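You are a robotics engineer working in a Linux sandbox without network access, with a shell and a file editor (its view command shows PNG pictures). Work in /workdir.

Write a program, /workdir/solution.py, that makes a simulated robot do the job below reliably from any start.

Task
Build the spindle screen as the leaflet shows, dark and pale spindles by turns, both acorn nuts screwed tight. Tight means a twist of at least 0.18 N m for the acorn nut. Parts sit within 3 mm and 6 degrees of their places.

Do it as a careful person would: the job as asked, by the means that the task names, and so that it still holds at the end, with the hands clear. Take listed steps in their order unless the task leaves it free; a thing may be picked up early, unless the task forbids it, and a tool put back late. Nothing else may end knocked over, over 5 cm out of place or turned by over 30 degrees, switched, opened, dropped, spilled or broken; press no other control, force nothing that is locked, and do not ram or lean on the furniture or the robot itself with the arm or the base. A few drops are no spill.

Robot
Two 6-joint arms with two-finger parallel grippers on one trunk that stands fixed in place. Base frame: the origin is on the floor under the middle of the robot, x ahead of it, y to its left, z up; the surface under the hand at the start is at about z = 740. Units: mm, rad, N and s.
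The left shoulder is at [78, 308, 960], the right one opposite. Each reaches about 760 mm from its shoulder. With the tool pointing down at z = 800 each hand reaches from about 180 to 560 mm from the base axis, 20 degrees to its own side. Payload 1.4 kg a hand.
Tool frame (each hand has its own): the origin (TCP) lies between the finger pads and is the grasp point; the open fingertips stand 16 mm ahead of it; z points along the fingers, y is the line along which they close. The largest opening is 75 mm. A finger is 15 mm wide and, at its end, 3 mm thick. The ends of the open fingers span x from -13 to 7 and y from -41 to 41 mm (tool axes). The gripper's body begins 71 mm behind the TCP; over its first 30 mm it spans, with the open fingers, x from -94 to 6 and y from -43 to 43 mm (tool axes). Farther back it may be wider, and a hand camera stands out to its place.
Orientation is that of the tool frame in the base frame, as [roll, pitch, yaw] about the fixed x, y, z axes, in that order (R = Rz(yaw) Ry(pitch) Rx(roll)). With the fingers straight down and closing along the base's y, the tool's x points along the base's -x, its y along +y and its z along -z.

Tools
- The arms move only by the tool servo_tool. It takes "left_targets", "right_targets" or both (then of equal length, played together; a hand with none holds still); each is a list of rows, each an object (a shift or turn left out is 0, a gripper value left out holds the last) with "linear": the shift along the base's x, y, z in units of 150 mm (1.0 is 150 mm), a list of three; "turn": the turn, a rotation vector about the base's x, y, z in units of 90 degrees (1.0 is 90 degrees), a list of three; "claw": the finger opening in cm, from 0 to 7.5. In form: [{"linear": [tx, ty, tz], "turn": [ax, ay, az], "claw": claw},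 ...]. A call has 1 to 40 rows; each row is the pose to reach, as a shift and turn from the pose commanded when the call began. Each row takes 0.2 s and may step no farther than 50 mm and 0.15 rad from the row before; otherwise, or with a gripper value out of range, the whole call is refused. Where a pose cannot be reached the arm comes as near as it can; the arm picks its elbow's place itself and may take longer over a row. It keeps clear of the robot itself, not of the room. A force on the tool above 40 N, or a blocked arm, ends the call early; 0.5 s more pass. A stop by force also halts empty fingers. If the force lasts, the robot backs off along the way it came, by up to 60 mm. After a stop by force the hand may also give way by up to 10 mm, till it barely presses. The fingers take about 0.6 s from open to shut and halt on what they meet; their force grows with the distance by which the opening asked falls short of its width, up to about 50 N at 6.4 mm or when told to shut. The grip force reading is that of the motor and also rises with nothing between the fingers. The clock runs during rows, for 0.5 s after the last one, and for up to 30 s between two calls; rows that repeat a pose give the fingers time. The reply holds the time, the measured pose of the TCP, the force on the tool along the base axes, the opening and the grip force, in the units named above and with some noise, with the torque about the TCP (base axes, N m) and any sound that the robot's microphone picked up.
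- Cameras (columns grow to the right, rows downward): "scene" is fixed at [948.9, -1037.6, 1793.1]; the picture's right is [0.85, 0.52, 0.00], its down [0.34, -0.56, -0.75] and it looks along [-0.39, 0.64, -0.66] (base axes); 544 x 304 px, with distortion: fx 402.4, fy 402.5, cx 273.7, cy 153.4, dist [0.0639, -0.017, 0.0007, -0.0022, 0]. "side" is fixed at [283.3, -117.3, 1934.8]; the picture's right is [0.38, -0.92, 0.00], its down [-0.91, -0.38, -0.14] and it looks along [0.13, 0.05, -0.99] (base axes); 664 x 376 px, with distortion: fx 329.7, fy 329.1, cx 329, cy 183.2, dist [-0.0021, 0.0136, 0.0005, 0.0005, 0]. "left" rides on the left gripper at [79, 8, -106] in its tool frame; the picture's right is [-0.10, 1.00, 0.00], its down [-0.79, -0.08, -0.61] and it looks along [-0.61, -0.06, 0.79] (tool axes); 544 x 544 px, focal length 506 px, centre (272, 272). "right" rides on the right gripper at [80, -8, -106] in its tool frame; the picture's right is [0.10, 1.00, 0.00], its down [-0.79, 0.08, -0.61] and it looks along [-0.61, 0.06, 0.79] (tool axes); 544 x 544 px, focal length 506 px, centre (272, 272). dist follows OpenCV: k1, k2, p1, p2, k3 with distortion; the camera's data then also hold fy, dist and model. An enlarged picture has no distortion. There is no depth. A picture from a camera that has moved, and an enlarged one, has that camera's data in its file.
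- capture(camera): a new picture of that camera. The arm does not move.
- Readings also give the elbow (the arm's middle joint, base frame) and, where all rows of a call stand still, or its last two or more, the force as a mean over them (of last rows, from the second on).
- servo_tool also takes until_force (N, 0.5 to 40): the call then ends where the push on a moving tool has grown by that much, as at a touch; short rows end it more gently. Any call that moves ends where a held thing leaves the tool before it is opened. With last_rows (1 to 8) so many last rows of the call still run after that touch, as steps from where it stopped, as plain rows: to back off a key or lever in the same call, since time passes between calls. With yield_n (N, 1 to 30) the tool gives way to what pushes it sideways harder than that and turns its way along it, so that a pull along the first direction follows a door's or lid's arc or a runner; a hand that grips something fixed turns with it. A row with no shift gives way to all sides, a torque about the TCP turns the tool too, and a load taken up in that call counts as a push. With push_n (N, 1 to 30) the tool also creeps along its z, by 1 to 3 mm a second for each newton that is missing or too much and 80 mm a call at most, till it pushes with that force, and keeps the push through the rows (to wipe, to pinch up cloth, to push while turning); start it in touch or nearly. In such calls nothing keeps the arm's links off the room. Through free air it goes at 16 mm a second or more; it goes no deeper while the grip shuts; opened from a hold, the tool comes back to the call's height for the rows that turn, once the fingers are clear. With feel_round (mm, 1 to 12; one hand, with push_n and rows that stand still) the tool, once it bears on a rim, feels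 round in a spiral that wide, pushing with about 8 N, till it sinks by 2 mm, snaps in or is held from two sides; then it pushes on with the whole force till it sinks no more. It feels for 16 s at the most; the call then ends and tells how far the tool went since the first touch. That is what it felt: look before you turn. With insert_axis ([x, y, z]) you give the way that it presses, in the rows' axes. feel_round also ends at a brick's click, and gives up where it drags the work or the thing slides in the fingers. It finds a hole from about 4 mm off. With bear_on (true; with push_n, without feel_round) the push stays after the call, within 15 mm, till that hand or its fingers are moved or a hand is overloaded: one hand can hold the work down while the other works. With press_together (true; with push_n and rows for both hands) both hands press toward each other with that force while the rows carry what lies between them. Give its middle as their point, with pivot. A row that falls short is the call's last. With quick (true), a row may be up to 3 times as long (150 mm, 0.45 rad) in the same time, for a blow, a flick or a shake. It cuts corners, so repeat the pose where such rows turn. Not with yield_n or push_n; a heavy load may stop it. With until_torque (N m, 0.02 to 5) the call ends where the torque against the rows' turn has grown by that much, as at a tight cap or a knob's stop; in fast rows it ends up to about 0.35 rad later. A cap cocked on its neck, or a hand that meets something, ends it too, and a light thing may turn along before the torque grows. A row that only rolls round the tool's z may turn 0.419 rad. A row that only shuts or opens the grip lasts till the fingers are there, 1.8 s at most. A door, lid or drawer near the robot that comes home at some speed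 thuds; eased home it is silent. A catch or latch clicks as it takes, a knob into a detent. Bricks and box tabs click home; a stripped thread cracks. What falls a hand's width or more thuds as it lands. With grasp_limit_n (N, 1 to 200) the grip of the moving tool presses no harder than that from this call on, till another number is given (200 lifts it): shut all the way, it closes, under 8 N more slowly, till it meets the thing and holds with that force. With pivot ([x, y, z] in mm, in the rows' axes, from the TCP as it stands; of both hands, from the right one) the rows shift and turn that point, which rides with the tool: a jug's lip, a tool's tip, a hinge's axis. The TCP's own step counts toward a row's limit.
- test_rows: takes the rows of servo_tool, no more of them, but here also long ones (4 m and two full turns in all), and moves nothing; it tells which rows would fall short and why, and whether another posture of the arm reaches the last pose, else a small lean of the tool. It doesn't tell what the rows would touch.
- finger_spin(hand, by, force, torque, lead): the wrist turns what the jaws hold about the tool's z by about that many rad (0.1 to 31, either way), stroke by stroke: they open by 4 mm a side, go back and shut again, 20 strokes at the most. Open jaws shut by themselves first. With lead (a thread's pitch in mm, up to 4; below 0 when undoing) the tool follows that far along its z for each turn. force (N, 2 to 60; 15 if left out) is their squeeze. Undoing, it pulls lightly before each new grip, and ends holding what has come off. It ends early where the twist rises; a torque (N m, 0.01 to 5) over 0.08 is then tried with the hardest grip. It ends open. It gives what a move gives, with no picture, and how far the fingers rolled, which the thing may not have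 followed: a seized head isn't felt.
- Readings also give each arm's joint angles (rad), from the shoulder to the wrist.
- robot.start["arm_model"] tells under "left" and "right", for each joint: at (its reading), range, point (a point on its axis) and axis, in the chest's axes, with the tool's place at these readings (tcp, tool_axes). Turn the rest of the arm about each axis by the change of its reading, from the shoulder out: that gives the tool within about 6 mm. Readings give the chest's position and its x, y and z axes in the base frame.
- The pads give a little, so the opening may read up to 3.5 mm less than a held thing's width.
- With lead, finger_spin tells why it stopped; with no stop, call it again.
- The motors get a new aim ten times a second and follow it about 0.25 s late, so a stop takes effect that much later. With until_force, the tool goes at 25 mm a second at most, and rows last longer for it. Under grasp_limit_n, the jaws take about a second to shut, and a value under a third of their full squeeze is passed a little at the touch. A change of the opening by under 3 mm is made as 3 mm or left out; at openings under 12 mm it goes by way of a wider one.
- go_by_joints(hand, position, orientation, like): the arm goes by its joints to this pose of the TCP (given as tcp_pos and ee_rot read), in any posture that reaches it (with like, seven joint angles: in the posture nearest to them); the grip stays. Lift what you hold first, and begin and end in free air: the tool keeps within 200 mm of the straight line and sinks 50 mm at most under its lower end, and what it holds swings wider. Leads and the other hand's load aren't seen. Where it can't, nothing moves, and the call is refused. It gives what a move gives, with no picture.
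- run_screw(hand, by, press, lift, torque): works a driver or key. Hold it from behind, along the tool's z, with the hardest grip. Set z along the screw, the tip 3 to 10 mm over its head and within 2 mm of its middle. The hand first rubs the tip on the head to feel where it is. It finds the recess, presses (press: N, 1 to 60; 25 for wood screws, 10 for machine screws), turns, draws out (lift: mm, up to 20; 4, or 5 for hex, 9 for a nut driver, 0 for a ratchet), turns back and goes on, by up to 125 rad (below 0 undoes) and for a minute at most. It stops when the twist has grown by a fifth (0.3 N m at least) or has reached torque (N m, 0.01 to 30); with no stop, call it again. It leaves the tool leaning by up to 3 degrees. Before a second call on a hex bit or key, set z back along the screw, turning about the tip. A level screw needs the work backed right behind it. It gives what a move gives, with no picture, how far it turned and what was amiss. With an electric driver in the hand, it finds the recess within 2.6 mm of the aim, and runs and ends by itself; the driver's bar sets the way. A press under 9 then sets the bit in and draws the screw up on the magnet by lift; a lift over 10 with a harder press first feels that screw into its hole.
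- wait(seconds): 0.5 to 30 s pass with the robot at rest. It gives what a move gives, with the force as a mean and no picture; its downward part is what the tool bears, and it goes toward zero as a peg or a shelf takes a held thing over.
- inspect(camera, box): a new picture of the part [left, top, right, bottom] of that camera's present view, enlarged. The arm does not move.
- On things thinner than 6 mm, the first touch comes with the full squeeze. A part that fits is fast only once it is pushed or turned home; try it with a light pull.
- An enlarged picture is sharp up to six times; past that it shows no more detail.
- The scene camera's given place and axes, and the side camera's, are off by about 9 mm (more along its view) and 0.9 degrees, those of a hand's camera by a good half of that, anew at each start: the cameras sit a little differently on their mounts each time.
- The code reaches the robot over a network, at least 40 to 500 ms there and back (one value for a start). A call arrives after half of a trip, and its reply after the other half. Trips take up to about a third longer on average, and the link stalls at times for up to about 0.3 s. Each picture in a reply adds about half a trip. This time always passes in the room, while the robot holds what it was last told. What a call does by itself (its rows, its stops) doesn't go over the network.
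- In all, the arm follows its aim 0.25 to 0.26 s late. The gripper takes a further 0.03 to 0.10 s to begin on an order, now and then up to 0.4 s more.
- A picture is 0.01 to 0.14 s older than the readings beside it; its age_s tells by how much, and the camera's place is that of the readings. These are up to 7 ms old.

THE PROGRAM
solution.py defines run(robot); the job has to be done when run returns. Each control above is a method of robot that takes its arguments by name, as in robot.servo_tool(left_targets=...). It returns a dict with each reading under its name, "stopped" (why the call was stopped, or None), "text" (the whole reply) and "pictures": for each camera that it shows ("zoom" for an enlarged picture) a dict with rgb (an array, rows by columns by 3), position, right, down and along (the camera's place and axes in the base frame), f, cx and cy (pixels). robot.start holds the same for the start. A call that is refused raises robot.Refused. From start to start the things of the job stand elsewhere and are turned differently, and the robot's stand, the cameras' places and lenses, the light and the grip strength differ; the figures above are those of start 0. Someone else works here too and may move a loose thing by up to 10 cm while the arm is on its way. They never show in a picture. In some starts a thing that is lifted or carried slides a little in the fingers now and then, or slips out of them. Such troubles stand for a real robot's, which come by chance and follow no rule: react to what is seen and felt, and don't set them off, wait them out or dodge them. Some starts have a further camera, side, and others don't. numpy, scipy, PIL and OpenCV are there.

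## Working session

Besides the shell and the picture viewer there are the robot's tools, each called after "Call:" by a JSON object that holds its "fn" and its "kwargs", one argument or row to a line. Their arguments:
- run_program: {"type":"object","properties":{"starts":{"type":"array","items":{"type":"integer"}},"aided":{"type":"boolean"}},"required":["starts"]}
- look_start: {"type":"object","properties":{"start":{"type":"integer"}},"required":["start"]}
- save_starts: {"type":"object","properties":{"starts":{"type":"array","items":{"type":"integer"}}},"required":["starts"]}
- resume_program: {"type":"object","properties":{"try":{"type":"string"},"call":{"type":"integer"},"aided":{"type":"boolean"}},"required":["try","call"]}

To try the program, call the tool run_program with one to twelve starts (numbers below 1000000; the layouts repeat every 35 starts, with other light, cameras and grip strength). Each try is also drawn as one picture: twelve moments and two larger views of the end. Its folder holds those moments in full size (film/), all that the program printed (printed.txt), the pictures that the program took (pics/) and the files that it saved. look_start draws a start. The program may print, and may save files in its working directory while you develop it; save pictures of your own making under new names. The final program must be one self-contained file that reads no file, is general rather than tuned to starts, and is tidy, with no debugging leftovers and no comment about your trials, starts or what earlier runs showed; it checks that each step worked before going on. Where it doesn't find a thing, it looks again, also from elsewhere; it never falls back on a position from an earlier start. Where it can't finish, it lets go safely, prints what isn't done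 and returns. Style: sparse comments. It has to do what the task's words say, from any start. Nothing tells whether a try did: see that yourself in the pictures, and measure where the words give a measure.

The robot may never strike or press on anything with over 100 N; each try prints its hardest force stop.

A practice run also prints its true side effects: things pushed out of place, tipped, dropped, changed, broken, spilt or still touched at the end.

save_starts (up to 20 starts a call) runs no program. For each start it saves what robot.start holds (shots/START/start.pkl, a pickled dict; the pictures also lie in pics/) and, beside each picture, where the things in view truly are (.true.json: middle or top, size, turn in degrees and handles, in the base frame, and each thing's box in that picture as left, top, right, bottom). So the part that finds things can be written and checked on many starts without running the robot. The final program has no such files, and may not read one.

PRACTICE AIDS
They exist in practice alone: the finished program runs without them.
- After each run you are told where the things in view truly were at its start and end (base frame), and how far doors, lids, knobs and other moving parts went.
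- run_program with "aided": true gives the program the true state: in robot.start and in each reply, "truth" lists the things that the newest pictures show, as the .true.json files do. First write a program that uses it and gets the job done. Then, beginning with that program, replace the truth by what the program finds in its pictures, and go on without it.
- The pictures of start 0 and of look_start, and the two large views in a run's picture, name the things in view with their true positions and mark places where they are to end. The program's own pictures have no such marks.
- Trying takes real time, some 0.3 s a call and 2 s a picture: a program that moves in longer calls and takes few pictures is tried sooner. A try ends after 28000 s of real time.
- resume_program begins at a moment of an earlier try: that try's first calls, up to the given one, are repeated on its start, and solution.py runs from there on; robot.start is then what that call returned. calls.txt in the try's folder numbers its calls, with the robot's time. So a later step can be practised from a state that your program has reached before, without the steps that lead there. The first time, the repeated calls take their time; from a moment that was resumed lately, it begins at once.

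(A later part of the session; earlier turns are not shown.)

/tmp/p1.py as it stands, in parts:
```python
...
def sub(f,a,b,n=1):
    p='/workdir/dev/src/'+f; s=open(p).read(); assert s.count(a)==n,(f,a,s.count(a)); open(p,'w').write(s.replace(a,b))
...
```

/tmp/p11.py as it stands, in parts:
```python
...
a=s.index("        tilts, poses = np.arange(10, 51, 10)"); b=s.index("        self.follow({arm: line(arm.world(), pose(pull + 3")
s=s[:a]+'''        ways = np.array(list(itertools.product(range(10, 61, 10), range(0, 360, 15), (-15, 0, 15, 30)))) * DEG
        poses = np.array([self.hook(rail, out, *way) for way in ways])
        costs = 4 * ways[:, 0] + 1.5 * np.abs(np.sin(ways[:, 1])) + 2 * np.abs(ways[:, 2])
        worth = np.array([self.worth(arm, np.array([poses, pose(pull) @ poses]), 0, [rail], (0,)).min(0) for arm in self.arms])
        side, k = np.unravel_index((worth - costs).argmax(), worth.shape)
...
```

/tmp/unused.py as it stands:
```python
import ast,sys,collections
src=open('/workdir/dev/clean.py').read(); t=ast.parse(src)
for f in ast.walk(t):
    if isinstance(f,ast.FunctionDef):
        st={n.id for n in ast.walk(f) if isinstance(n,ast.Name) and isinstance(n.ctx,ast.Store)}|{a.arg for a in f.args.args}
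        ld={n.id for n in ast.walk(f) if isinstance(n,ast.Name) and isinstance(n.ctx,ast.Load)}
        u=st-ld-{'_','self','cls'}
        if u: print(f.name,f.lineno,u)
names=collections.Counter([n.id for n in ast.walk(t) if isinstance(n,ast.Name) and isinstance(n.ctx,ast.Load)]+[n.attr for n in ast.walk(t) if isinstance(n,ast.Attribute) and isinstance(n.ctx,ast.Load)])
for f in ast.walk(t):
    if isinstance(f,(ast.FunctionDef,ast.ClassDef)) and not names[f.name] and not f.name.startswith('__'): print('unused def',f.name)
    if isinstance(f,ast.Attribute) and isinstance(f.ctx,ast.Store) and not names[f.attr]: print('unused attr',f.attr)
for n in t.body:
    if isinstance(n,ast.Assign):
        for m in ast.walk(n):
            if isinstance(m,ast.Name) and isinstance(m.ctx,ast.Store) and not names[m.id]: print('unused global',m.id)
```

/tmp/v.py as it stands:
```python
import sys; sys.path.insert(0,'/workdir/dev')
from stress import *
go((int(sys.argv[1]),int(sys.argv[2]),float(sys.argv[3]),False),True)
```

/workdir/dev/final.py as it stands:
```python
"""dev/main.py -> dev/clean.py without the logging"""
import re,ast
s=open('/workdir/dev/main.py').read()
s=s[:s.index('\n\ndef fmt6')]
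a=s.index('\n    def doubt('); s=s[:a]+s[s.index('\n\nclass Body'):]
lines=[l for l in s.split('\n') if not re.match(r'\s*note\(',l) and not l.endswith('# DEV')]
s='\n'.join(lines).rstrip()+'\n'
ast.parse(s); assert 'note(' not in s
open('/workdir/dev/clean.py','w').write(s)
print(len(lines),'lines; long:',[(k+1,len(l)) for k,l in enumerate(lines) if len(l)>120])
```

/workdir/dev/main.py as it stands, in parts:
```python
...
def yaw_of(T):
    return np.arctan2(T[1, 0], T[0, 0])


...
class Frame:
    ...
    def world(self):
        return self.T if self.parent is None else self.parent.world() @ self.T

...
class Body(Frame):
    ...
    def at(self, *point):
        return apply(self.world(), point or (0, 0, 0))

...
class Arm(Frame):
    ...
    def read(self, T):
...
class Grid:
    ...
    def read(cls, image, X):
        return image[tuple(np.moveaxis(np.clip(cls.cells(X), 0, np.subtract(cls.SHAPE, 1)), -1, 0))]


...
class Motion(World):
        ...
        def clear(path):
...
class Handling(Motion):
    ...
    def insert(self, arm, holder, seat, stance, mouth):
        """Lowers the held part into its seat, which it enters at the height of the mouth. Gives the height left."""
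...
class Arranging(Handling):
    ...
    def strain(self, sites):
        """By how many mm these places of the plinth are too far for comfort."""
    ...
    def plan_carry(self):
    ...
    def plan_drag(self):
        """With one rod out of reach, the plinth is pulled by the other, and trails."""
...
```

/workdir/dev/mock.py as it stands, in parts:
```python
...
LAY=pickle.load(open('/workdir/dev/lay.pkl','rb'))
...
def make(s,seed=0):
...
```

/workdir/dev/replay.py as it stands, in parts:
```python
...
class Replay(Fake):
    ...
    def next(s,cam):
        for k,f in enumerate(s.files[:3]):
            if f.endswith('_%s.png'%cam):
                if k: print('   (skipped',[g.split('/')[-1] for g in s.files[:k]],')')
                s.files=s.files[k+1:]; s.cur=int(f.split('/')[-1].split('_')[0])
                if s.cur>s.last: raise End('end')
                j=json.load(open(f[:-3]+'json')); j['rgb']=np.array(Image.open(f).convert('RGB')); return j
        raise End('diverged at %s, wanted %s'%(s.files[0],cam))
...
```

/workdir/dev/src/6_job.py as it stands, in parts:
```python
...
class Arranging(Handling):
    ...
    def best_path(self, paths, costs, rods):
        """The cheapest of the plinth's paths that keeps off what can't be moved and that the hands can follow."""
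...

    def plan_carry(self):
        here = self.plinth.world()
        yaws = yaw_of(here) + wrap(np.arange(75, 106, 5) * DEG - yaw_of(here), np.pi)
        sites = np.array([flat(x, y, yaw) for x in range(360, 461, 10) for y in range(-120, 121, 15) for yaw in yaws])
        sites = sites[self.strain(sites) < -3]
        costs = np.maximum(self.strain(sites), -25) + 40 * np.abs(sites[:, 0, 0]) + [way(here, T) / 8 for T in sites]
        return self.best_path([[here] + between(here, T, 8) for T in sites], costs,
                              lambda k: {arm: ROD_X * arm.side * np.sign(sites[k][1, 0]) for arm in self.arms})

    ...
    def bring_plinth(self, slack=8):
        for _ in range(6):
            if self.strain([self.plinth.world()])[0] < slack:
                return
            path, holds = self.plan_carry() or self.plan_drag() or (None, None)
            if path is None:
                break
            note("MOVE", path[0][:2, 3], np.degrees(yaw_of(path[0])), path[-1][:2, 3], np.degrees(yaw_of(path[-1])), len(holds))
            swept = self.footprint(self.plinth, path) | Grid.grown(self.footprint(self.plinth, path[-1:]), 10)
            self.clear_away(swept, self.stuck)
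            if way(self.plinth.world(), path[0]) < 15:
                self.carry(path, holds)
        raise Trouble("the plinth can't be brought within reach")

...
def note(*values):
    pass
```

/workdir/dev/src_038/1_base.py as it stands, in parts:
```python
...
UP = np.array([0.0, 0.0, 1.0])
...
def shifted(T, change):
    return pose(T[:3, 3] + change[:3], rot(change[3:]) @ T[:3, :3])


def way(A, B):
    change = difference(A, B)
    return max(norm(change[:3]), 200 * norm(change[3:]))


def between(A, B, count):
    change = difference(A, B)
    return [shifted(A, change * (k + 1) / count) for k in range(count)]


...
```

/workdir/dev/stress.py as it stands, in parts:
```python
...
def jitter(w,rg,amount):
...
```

```bash
cd /workdir; cat > /tmp/v2.py <<'EOF'
import sys; sys.path.insert(0,'/workdir/dev')
from stress import *
s,seed=1,23
w=make(s,seed); w.rg=rg=np.random.default_rng(1000*s+seed); print([(b.name,b.at()[:2].round(),round(np.degrees(yaw_of(b.T)))) for b in w.loose]); jitter(w,rg,15)
print([(b.name,b.at()[:2].round(),round(np.degrees(yaw_of(b.T)))) for b in w.loose])
print('strain',w.strain([w.plinth.world()]),[ (a.name,norm(w.plinth.at(x,0,0)[:2]-a.foot[:2,3]).round()) for a in w.arms for x in(-168,168)])
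f=w.best_path
def g(paths,costs,rods):
    c=costs.copy(); r=f(paths,costs,rods); print('paths',len(paths),'costs',np.sort(costs)[[0,5,20,100]].round(),'n<900',(costs<900).sum(),r is not None); return r
w.best_path=g
h=w.rod_stance
def k(arm,x,path):
    r=h(arm,x,path); print('  ',arm.name,x,path[-1][:2,3].round(),np.degrees(yaw_of(path[-1])).round(),r is not None); return r
w.rod_stance=k
w.plan_carry(); w.plan_drag()
EOF
python /tmp/v2.py; sleep 100;  grep -v " ok troubles 0" /tmp/stress.log | grep -v "^Trouble" | cut -c1-170; grep -c " ok " /tmp/stress.log
```

```text
[('plinth', array([601., -79.]), 93), ('pierced rail', array([398.,  74.]), -88), ('inlaid rail', array([336., -10.]), -87), ('dark rack', array([551., 254.]), -106), ('pale rack', array([ 436., -331.]), -83), ('nut', array([271., 174.]), 0), ('nut', array([ 274., -243.]), 0)]
[('plinth', array([608., -86.]), 90), ('pierced rail', array([388.,  80.]), -86), ('inlaid rail', array([329., -20.]), -88), ('dark rack', array([543., 261.]), -104), ('pale rack', array([ 430., -337.]), -85), ('nut', array([224., 166.]), -3), ('nut', array([ 259., -207.]), -3)]
strain [150.13] [('left', np.float64(779.0)), ('left', np.float64(590.0)), ('right', np.float64(550.0)), ('right', np.float64(668.0))]
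paths 716 costs [1029. 1031. 1034. 1044.] n<900 0 False
paths 252 costs [1054. 1069. 1114. 1138.] n<900 0 False
1 23 FAIL bringing the plinth within reach: the plinth can't be brought within reach troubles 7 moves 0 stows 0 cpu 10
     bringing the: TROUBLE Trouble("the plinth can't be brought within reach") 
     bringing the: TROUBLE Trouble("the plinth can't be brought within reach") 
     bringing the: TROUBLE Trouble("the plinth can't be brought within reach") 
     bringing the: TROUBLE Trouble("the plinth can't be brought within reach") 
     bringing the: TROUBLE Trouble("the plinth can't be brought within reach") 
138
```

```bash
cd /workdir; cat > /tmp/p27.py <<'EOF'
exec(open('/tmp/p1.py').read().split("sub('1_base.py'")[0])
sub('6_job.py','''    def plan_carry(self):
        here = self.plinth.world()
''','''    def plan_carry(self, aside=0.0, turn=0.0):
        """Both hands take the plinth by its rods; midway, the path may swing aside and turn."""
        here = self.plinth.world()
''')
sub('6_job.py','''        return self.best_path([[here] + between(here, T, 8) for T in sites], costs,
''','''        vias = [shifted(between(here, T, 2)[0], np.r_[0, aside, 0, turn * UP]) for T in sites]
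        return self.best_path([[here] + between(here, via, 4) + between(via, T, 4) for via, T in zip(vias, sites)], costs,
''')
sub('6_job.py','''        return self.best_path([[here] + between(here, via, 4) + between(via, T, 4) for via, T in zip(vias, sites)], costs,
''','''        paths = [[here] + between(here, via, 4) + between(via, T, 4) for via, T in zip(vias, sites)]
        return self.best_path(paths, costs,
''')
sub('6_job.py','''            path, holds = self.plan_carry() or self.plan_drag() or (None, None)
''','''            bent = itertools.starmap(self.plan_carry, itertools.product((-30, 30, 0), (0, -0.25, 0.25)))
            path, holds = self.plan_carry() or self.plan_drag() or next(filter(None, bent), (None, None))
''')
EOF
python /tmp/p27.py && sh dev/build.sh; tail -1 /tmp/stress.log; python /tmp/v.py 1 23 15 | cut -c1-160; (timeout 3000 python dev/stress.py "range(35)" "range(30,32)" 25 > /tmp/stress2.log 2>&1 &); sleep 500; grep -v " ok troubles 0" /tmp/stress2.log | grep -v "^Trouble" | cut -c1-170; grep -c " ok " /tmp/stress2.log
```

```text
ok 139 of 140
[('plinth', array([608., -86.]), 90), ('pierced rail', array([388.,  80.]), -86), ('inlaid rail', array([329., -20.]), -88), ('dark rack', array([543., 261.]), 
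bringing the plinth within reach MOVE [608. -86.] 89.9 [360.  60.] 95.0 2
bringing the plinth within reach plan inlaid rail 10.6 ('right', [0.0, 0.0, -1.0, -0.0, 0.0, 21.0])
bringing the plinth within reach STOW inlaid rail [ 304. -380.] -96.0 33.0
bringing the plinth within reach plan pierced rail 10.9 ('left', [0.0, 0.0, -1.0, 0.0, 0.0, 21.0])
bringing the plinth within reach STOW pierced rail [288. 400.] -108.0 28.2
the pierced rail plan pierced rail 10.6 ('left', [0.17, -0.0, -0.98, 0.0, 0.0, 21.0])
the inlaid rail plan inlaid rail 9.5 ('right', [-0.64, 0.0, -0.77, -0.0, 0.0, 21.0])
the first nut plan nut 11.6 ('right', [0.09, 0.15, -0.98, -1.88, -3.26, 22.35])
the second nut plan nut 10.7 ('left', [0.0, 0.0, -1.0, -0.65, 2.41, 22.5])
1 23 ok troubles 0 moves 1 stows 2 cpu 14
34 30 FAIL bringing the plinth within reach: the plinth can't be brought within reach troubles 7 moves 1 stows 1 cpu 74
     bringing the: MOVE [589. -62.] -80.4 [360. -60.] -95.0 2
     bringing the: STOW inlaid rail [320. 380.] -90.0 36.0
     bringing the: TROUBLE Trouble('there is no place for the pierced rail') 
     bringing the: TROUBLE Trouble("the plinth can't be brought within reach") 
     bringing the: TROUBLE Trouble("the plinth can't be brought within reach") 
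16 31 ok troubles 1 moves 3 stows 2 cpu 25
ok 69 of 70
69
```

```bash
cd /workdir; cat > /tmp/v3.py <<'EOF'
import sys; sys.path.insert(0,'/workdir/dev')
from stress import *
s,seed=34,30
w=make(s,seed); w.rg=rg=np.random.default_rng(1000*s+seed); print([(b.name,b.at()[:2].round(),round(np.degrees(yaw_of(b.T)))) for b in w.loose],LAY[s]['edge']); jitter(w,rg,25)
print([(b.name,b.at()[:2].round(),round(np.degrees(yaw_of(b.T)))) for b in w.loose])
EOF
python /tmp/v3.py; timeout 100 python /tmp/v.py 34 30 25 | uniq -c | cut -c1-160 | head -14
```

```text
[('plinth', array([585., -79.]), -84), ('pierced rail', array([ 430., -134.]), -97), ('inlaid rail', array([351., -61.]), -91), ('dark rack', array([469., 268.]), -87), ('pale rack', array([ 487., -441.]), -88), ('nut', array([335., 211.]), 0), ('nut', array([ 318., -338.]), 0)] 249.91021576074476
[('plinth', array([589., -62.]), -80), ('pierced rail', array([ 447., -134.]), -95), ('inlaid rail', array([371., -59.]), -88), ('dark rack', array([487., 286.]), -82), ('pale rack', array([ 513., -436.]), -92), ('nut', array([385., 209.]), 2), ('nut', array([ 324., -383.]), 1)]
      1 [('plinth', array([589., -62.]), -80), ('pierced rail', array([ 447., -134.]), -95), ('inlaid rail', array([371., -59.]), -88), ('dark rack', array([487
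      1 bringing the plinth within reach MOVE [589. -62.] -80.4 [360. -60.] -95.0 2
      1 bringing the plinth within reach plan inlaid rail 10.3 ('left', [0.17, 0.0, -0.98, 0.0, 0.0, 21.0])
      1 bringing the plinth within reach STOW inlaid rail [320. 380.] -90.0 36.0
      1 Trouble: there is no place for the pierced rail.
      1 bringing the plinth within reach TROUBLE Trouble('there is no place for the pierced rail') 
      1 Trouble: the plinth can't be brought within reach.
      1 bringing the plinth within reach TROUBLE Trouble("the plinth can't be brought within reach") 
      1 Trouble: the plinth can't be brought within reach.
      1 bringing the plinth within reach TROUBLE Trouble("the plinth can't be brought within reach") 
      1 Trouble: the plinth can't be brought within reach.
      1 bringing the plinth within reach TROUBLE Trouble("the plinth can't be brought within reach") 
      1 Trouble: the plinth can't be brought within reach.
      1 bringing the plinth within reach TROUBLE Trouble("the plinth can't be brought within reach") 
```

```bash
cd /workdir; cat > /tmp/p28.py <<'EOF'
exec(open('/tmp/p1.py').read().split("sub('1_base.py'")[0])
sub('6_job.py','''        vias = [shifted(between''','''        # Farther out, the plinth leaves more room in front of it for what is in its way.
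        costs -= self.failures * sites[:, 0, 3] / 4
        vias = [shifted(between''')
sub('6_job.py','''        costs -= self.failures * sites[:, 0, 3] / 4
''','''        costs += self.failures * (460 - sites[:, 0, 3]) / 4
''')
sub('6_job.py','''            if path is None:
                break
            note("MOVE"''','''            if path is None:
                self.stuck.clear()
                break
            note("MOVE"''')
EOF
python /tmp/p28.py && sh dev/build.sh; (timeout 200 python /tmp/v.py 16 4 6 | uniq -c | cut -c1-140 > /tmp/a.log;  timeout 200 python /tmp/v.py 16 10 6 | uniq -c | cut -c1-140 >> /tmp/a.log) & timeout 200 python /tmp/v.py 34 30 25 | uniq -c | cut -c1-160 | head -24; wait; grep -v " plan " /tmp/a.log
```

```text
      1 [('plinth', array([589., -62.]), -80), ('pierced rail', array([ 447., -134.]), -95), ('inlaid rail', array([371., -59.]), -88), ('dark rack', array([487
      1 bringing the plinth within reach MOVE [589. -62.] -80.4 [360. -60.] -95.0 2
      1 bringing the plinth within reach plan inlaid rail 10.3 ('left', [0.17, 0.0, -0.98, 0.0, 0.0, 21.0])
      1 bringing the plinth within reach STOW inlaid rail [320. 380.] -90.0 36.0
      1 Trouble: there is no place for the pierced rail.
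      1 bringing the plinth within reach TROUBLE Trouble('there is no place for the pierced rail') 
      1 Trouble: the plinth can't be brought within reach.
      1 bringing the plinth within reach TROUBLE Trouble("the plinth can't be brought within reach") 
      1 bringing the plinth within reach MOVE [589. -62.] -80.4 [440. -60.] -90.0 2
      1 bringing the plinth within reach plan pierced rail 9.5 ('right', [0.17, -0.0, -0.98, 0.0, 0.0, 21.0])
      1 bringing the plinth within reach STOW pierced rail [328. -60.] -90.0 39.0
      1 the pierced rail plan pierced rail 9.4 ('right', [-0.5, 0.0, -0.87, 0.0, 0.0, 21.0])
      1 the inlaid rail plan inlaid rail 8.3 ('left', [0.64, 0.0, -0.77, 0.0, 0.0, 21.0])
      1 the first nut plan nut 11.5 ('left', [0.17, -0.04, -0.98, -3.64, 0.97, 22.35])
      1 the second nut plan nut 11.9 ('right', [0.17, -0.04, -0.98, -3.64, 0.97, 22.35])
      1 34 30 ok troubles 2 moves 2 stows 2 cpu 23
      1 [('plinth', array([545.,   3.]), -171), ('pierced rail', array([209., 163.]), 90), ('inlaid rail', array([ 226., -280.]), -101), ('d
      1 bringing the plinth within reach MOVE [545.   3.] -171.5 [458.  10.] -176.5 1
      1 bringing the plinth within reach MOVE [452.   8.] -176.8 [ 360. -105.] -100.0 2
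      1 bringing the plinth within reach STOW nut [ 464. -180.] 0.0 39.0
      1 Trouble: there is no place for the pierced rail.
      1 bringing the plinth within reach TROUBLE Trouble('there is no place for the pierced rail') 
      1 bringing the plinth within reach MOVE [452.   8.] -176.8 [ 360. -105.] -100.0 2
      1 bringing the plinth within reach STOW inlaid rail [ 264. -400.] -66.0 28.8
      1 the pierced rail STOW nut [280. 400.] 0.0 39.6
      1 the pierced rail SHOVE left [ 10. 270.   0.] 9.8
      1 16 4 ok troubles 1 moves 3 stows 3 cpu 23
      1 [('plinth', array([540.,   9.]), -172), ('pierced rail', array([207., 167.]), 91), ('inlaid rail', array([ 216., -286.]), -100), ('d
      1 bringing the plinth within reach MOVE [540.   9.] -172.2 [458.  12.] -175.8 1
      1 bringing the plinth within reach MOVE [449.  12.] -175.5 [370. -90.] -105.0 2
      1 bringing the plinth within reach STOW nut [ 280. -340.] 0.0 38.4
      1 Trouble: there is no place for the pierced rail.
      1 bringing the plinth within reach TROUBLE Trouble('there is no place for the pierced rail') 
      1 bringing the plinth within reach MOVE [449.  12.] -175.5 [370. -90.] -105.0 2
      1 bringing the plinth within reach STOW inlaid rail [488. 380.] -66.0 34.8
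      1 the pierced rail STOW nut [296. 400.] 0.0 37.2
      1 the pierced rail SHOVE left [ 30. 180.   0.] 9.9
      1 16 10 ok troubles 1 moves 3 stows 3 cpu 21
```

```bash
cd /workdir; python dev/final.py && python /tmp/unused.py; timeout 100 python dev/replay.py 036_start1305 40 | grep -v orient | cut -c1-170 | tail -8; timeout 420 python dev/stress.py "[16,15,11,34,1,17]" "range(40,44)" 8 | grep -v "^Trouble" | cut -c1-120; diff dev/clean_038.py dev/clean.py
```

```text
2356 lines; long: []
outline 135 {'step'}
unused def run
26 right gap 18 jump 1.3 0.4 bad [] plinth [546. -95.] 95.5 l base [8. 0. 1.] j [ 0.  -0.   0.1  2.   0.4  0.3] r base [ 5. -0. -0.] j [-0.  -0.   0.1  1.6  0.1  1.3]
29 right gap 16 jump 1.3 0.2 bad [] plinth [546.2 -94.9] 95.4 l base [8. 1. 1.] j [ 0.  -0.   0.1  2.   0.4  0.3] r base [ 5. -1.  3.] j [0.1 0.1 0.4 1.1 0.1 1.4]
31 right gap 4 jump 0.4 0.2 bad [] plinth [546.2 -94.8] 95.5 l base [8. 1. 1.] j [ 0.  -0.   0.1  1.9  0.4  0.3] r base [ 5. -1.  3.] j [0.  0.1 0.4 1.2 0.1 1.3]
36 right gap 17 jump 2.8 0.2 bad [] plinth [547.5 -95.4] 95.5 l base [9. 0. 1.] j [ 0.  -0.   0.1  1.9  0.4  0.3] r base [ 6. -2.  2.] j [0.1 0.4 0.1 1.3 0.1 1.4]
== bringing the plinth within reach
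      MOVE [547. -95.] 95.5 [360. -90.] 90.0 2
      plan inlaid rail 11.1 ('right', [0.0, -0.0, -1.0, -0.0, 0.0, 21.0])
end
16 40 ok troubles 0 moves 2 stows 3 cpu 19
15 40 ok troubles 0 moves 2 stows 3 cpu 19
34 40 ok troubles 0 moves 1 stows 2 cpu 9
11 40 ok troubles 0 moves 1 stows 1 cpu 11
17 40 ok troubles 0 moves 1 stows 0 cpu 8
1 40 ok troubles 0 moves 2 stows 3 cpu 13
16 41 ok troubles 0 moves 2 stows 3 cpu 20
15 41 ok troubles 0 moves 2 stows 5 cpu 19
11 41 ok troubles 0 moves 1 stows 1 cpu 11
34 41 ok troubles 0 moves 1 stows 2 cpu 11
1 41 ok troubles 0 moves 2 stows 2 cpu 14
17 41 ok troubles 0 moves 1 stows 0 cpu 13
15 42 ok troubles 0 moves 2 stows 1 cpu 14
16 42 ok troubles 0 moves 2 stows 3 cpu 20
11 42 ok troubles 0 moves 1 stows 0 cpu 11
34 42 ok troubles 0 moves 1 stows 2 cpu 14
1 42 ok troubles 0 moves 2 stows 3 cpu 15
17 42 ok troubles 0 moves 1 stows 0 cpu 11
16 43 ok troubles 0 moves 2 stows 3 cpu 21
15 43 ok troubles 0 moves 2 stows 2 cpu 19
11 43 ok troubles 0 moves 1 stows 0 cpu 11
34 43 ok troubles 0 moves 1 stows 2 cpu 11
17 43 ok troubles 0 moves 1 stows 0 cpu 13
1 43 ok troubles 0 moves 2 stows 3 cpu 15
ok 24 of 24
743c743
<         self.table_tint = {}
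---
>         self.table_tint, self.bare = {}, np.zeros(Grid.SHAPE, bool)
880c880
<             k = seen & (X[..., 0] > 250) & (level > 45)
---
>             k = seen & (level > 45) & (self.bare if (seen & self.bare).sum() > 300 else X[..., 0] > 250)
970c970
<         self.bare, self.oriented = np.zeros(Grid.SHAPE, bool), set()
---
>         self.oriented = set()
1195c1195
<         self.robot, self.dead_ends = robot, []
---
>         self.robot, self.dead_ends, self.stuck = robot, [], []
1442c1442,1444
<         return self.study(view) if all(body.known for body in self.bodies) else self.explore(view)
---
>         # A camera's first picture is a wide one, and teaches it the table's colour.
>         settled = arm.name in self.table_tint and all(body.known for body in self.bodies)
>         return self.study(view) if settled else self.explore(view)
1787a1790
>         self.stuck.append(body)
1800a1804,1805
>         # The leaflet stands somewhere at the back, where no bare table was seen.
>         cost += 4 * (self.gap_at(Grid.distance(~self.bare & (Grid.points(0)[..., 0] > 500)), body, sites) < 15)
1817c1822
<     def clear_away(self, keep_out, spared=None):
---
>     def clear_away(self, keep_out, spared):
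1820c1825
<             if body.parent is None and body is not spared and self.gap_at(free, body, [body.world()])[0] < 14:
---
>             if body.parent is None and body not in spared and self.gap_at(free, body, [body.world()])[0] < 14:
1838c1843
<         self.clear_away(Grid.cover([np.vstack([apply(T, rail.points) for T in swept])]), rail)
---
>         self.clear_away(Grid.cover([np.vstack([apply(T, rail.points) for T in swept])]), [rail])
1903,1904c1908,1909
<         """The cheapest of the plinth's paths that keeps off the racks and that the hands can follow."""
<         fixed = self.free_table(self.racks.values())
---
>         """The cheapest of the plinth's paths that keeps off what can't be moved and that the hands can follow."""
>         fixed = self.free_table([*self.racks.values(), *self.stuck])
1920c1925,1926
<     def plan_carry(self):
---
>     def plan_carry(self, aside=0.0, turn=0.0):
>         """Both hands take the plinth by its rods; midway, the path may swing aside and turn."""
1926c1932,1936
<         return self.best_path([[here] + between(here, T, 8) for T in sites], costs,
---
>         # Farther out, the plinth leaves more room in front of it for what is in its way.
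>         costs += self.failures * (460 - sites[:, 0, 3]) / 4
>         vias = [shifted(between(here, T, 2)[0], np.r_[0, aside, 0, turn * UP]) for T in sites]
>         paths = [[here] + between(here, via, 4) + between(via, T, 4) for via, T in zip(vias, sites)]
>         return self.best_path(paths, costs,
1948c1958,1959
<             path, holds = self.plan_carry() or self.plan_drag() or (None, None)
---
>             bent = itertools.starmap(self.plan_carry, itertools.product((-30, 30, 0), (0, -0.25, 0.25)))
>             path, holds = self.plan_carry() or self.plan_drag() or next(filter(None, bent), (None, None))
1949a1961
>                 self.stuck.clear()
1951c1963,1964
<             self.clear_away(self.footprint(self.plinth, path) | Grid.grown(self.footprint(self.plinth, path[-1:]), 10))
---
>             swept = self.footprint(self.plinth, path) | Grid.grown(self.footprint(self.plinth, path[-1:]), 10)
>             self.clear_away(swept, self.stuck)
2320c2333
<         trouble, self.dead_ends = None, []
---
>         trouble, self.dead_ends, self.stuck = None, [], []
```

```bash
cd /workdir; cp dev/clean.py dev/clean_041.py; rm -rf dev/src_041; cp -r dev/src dev/src_041; cp dev/clean.py solution.py; cmp solution.py dev/clean_041.py && echo ready
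```

```text
ready
```

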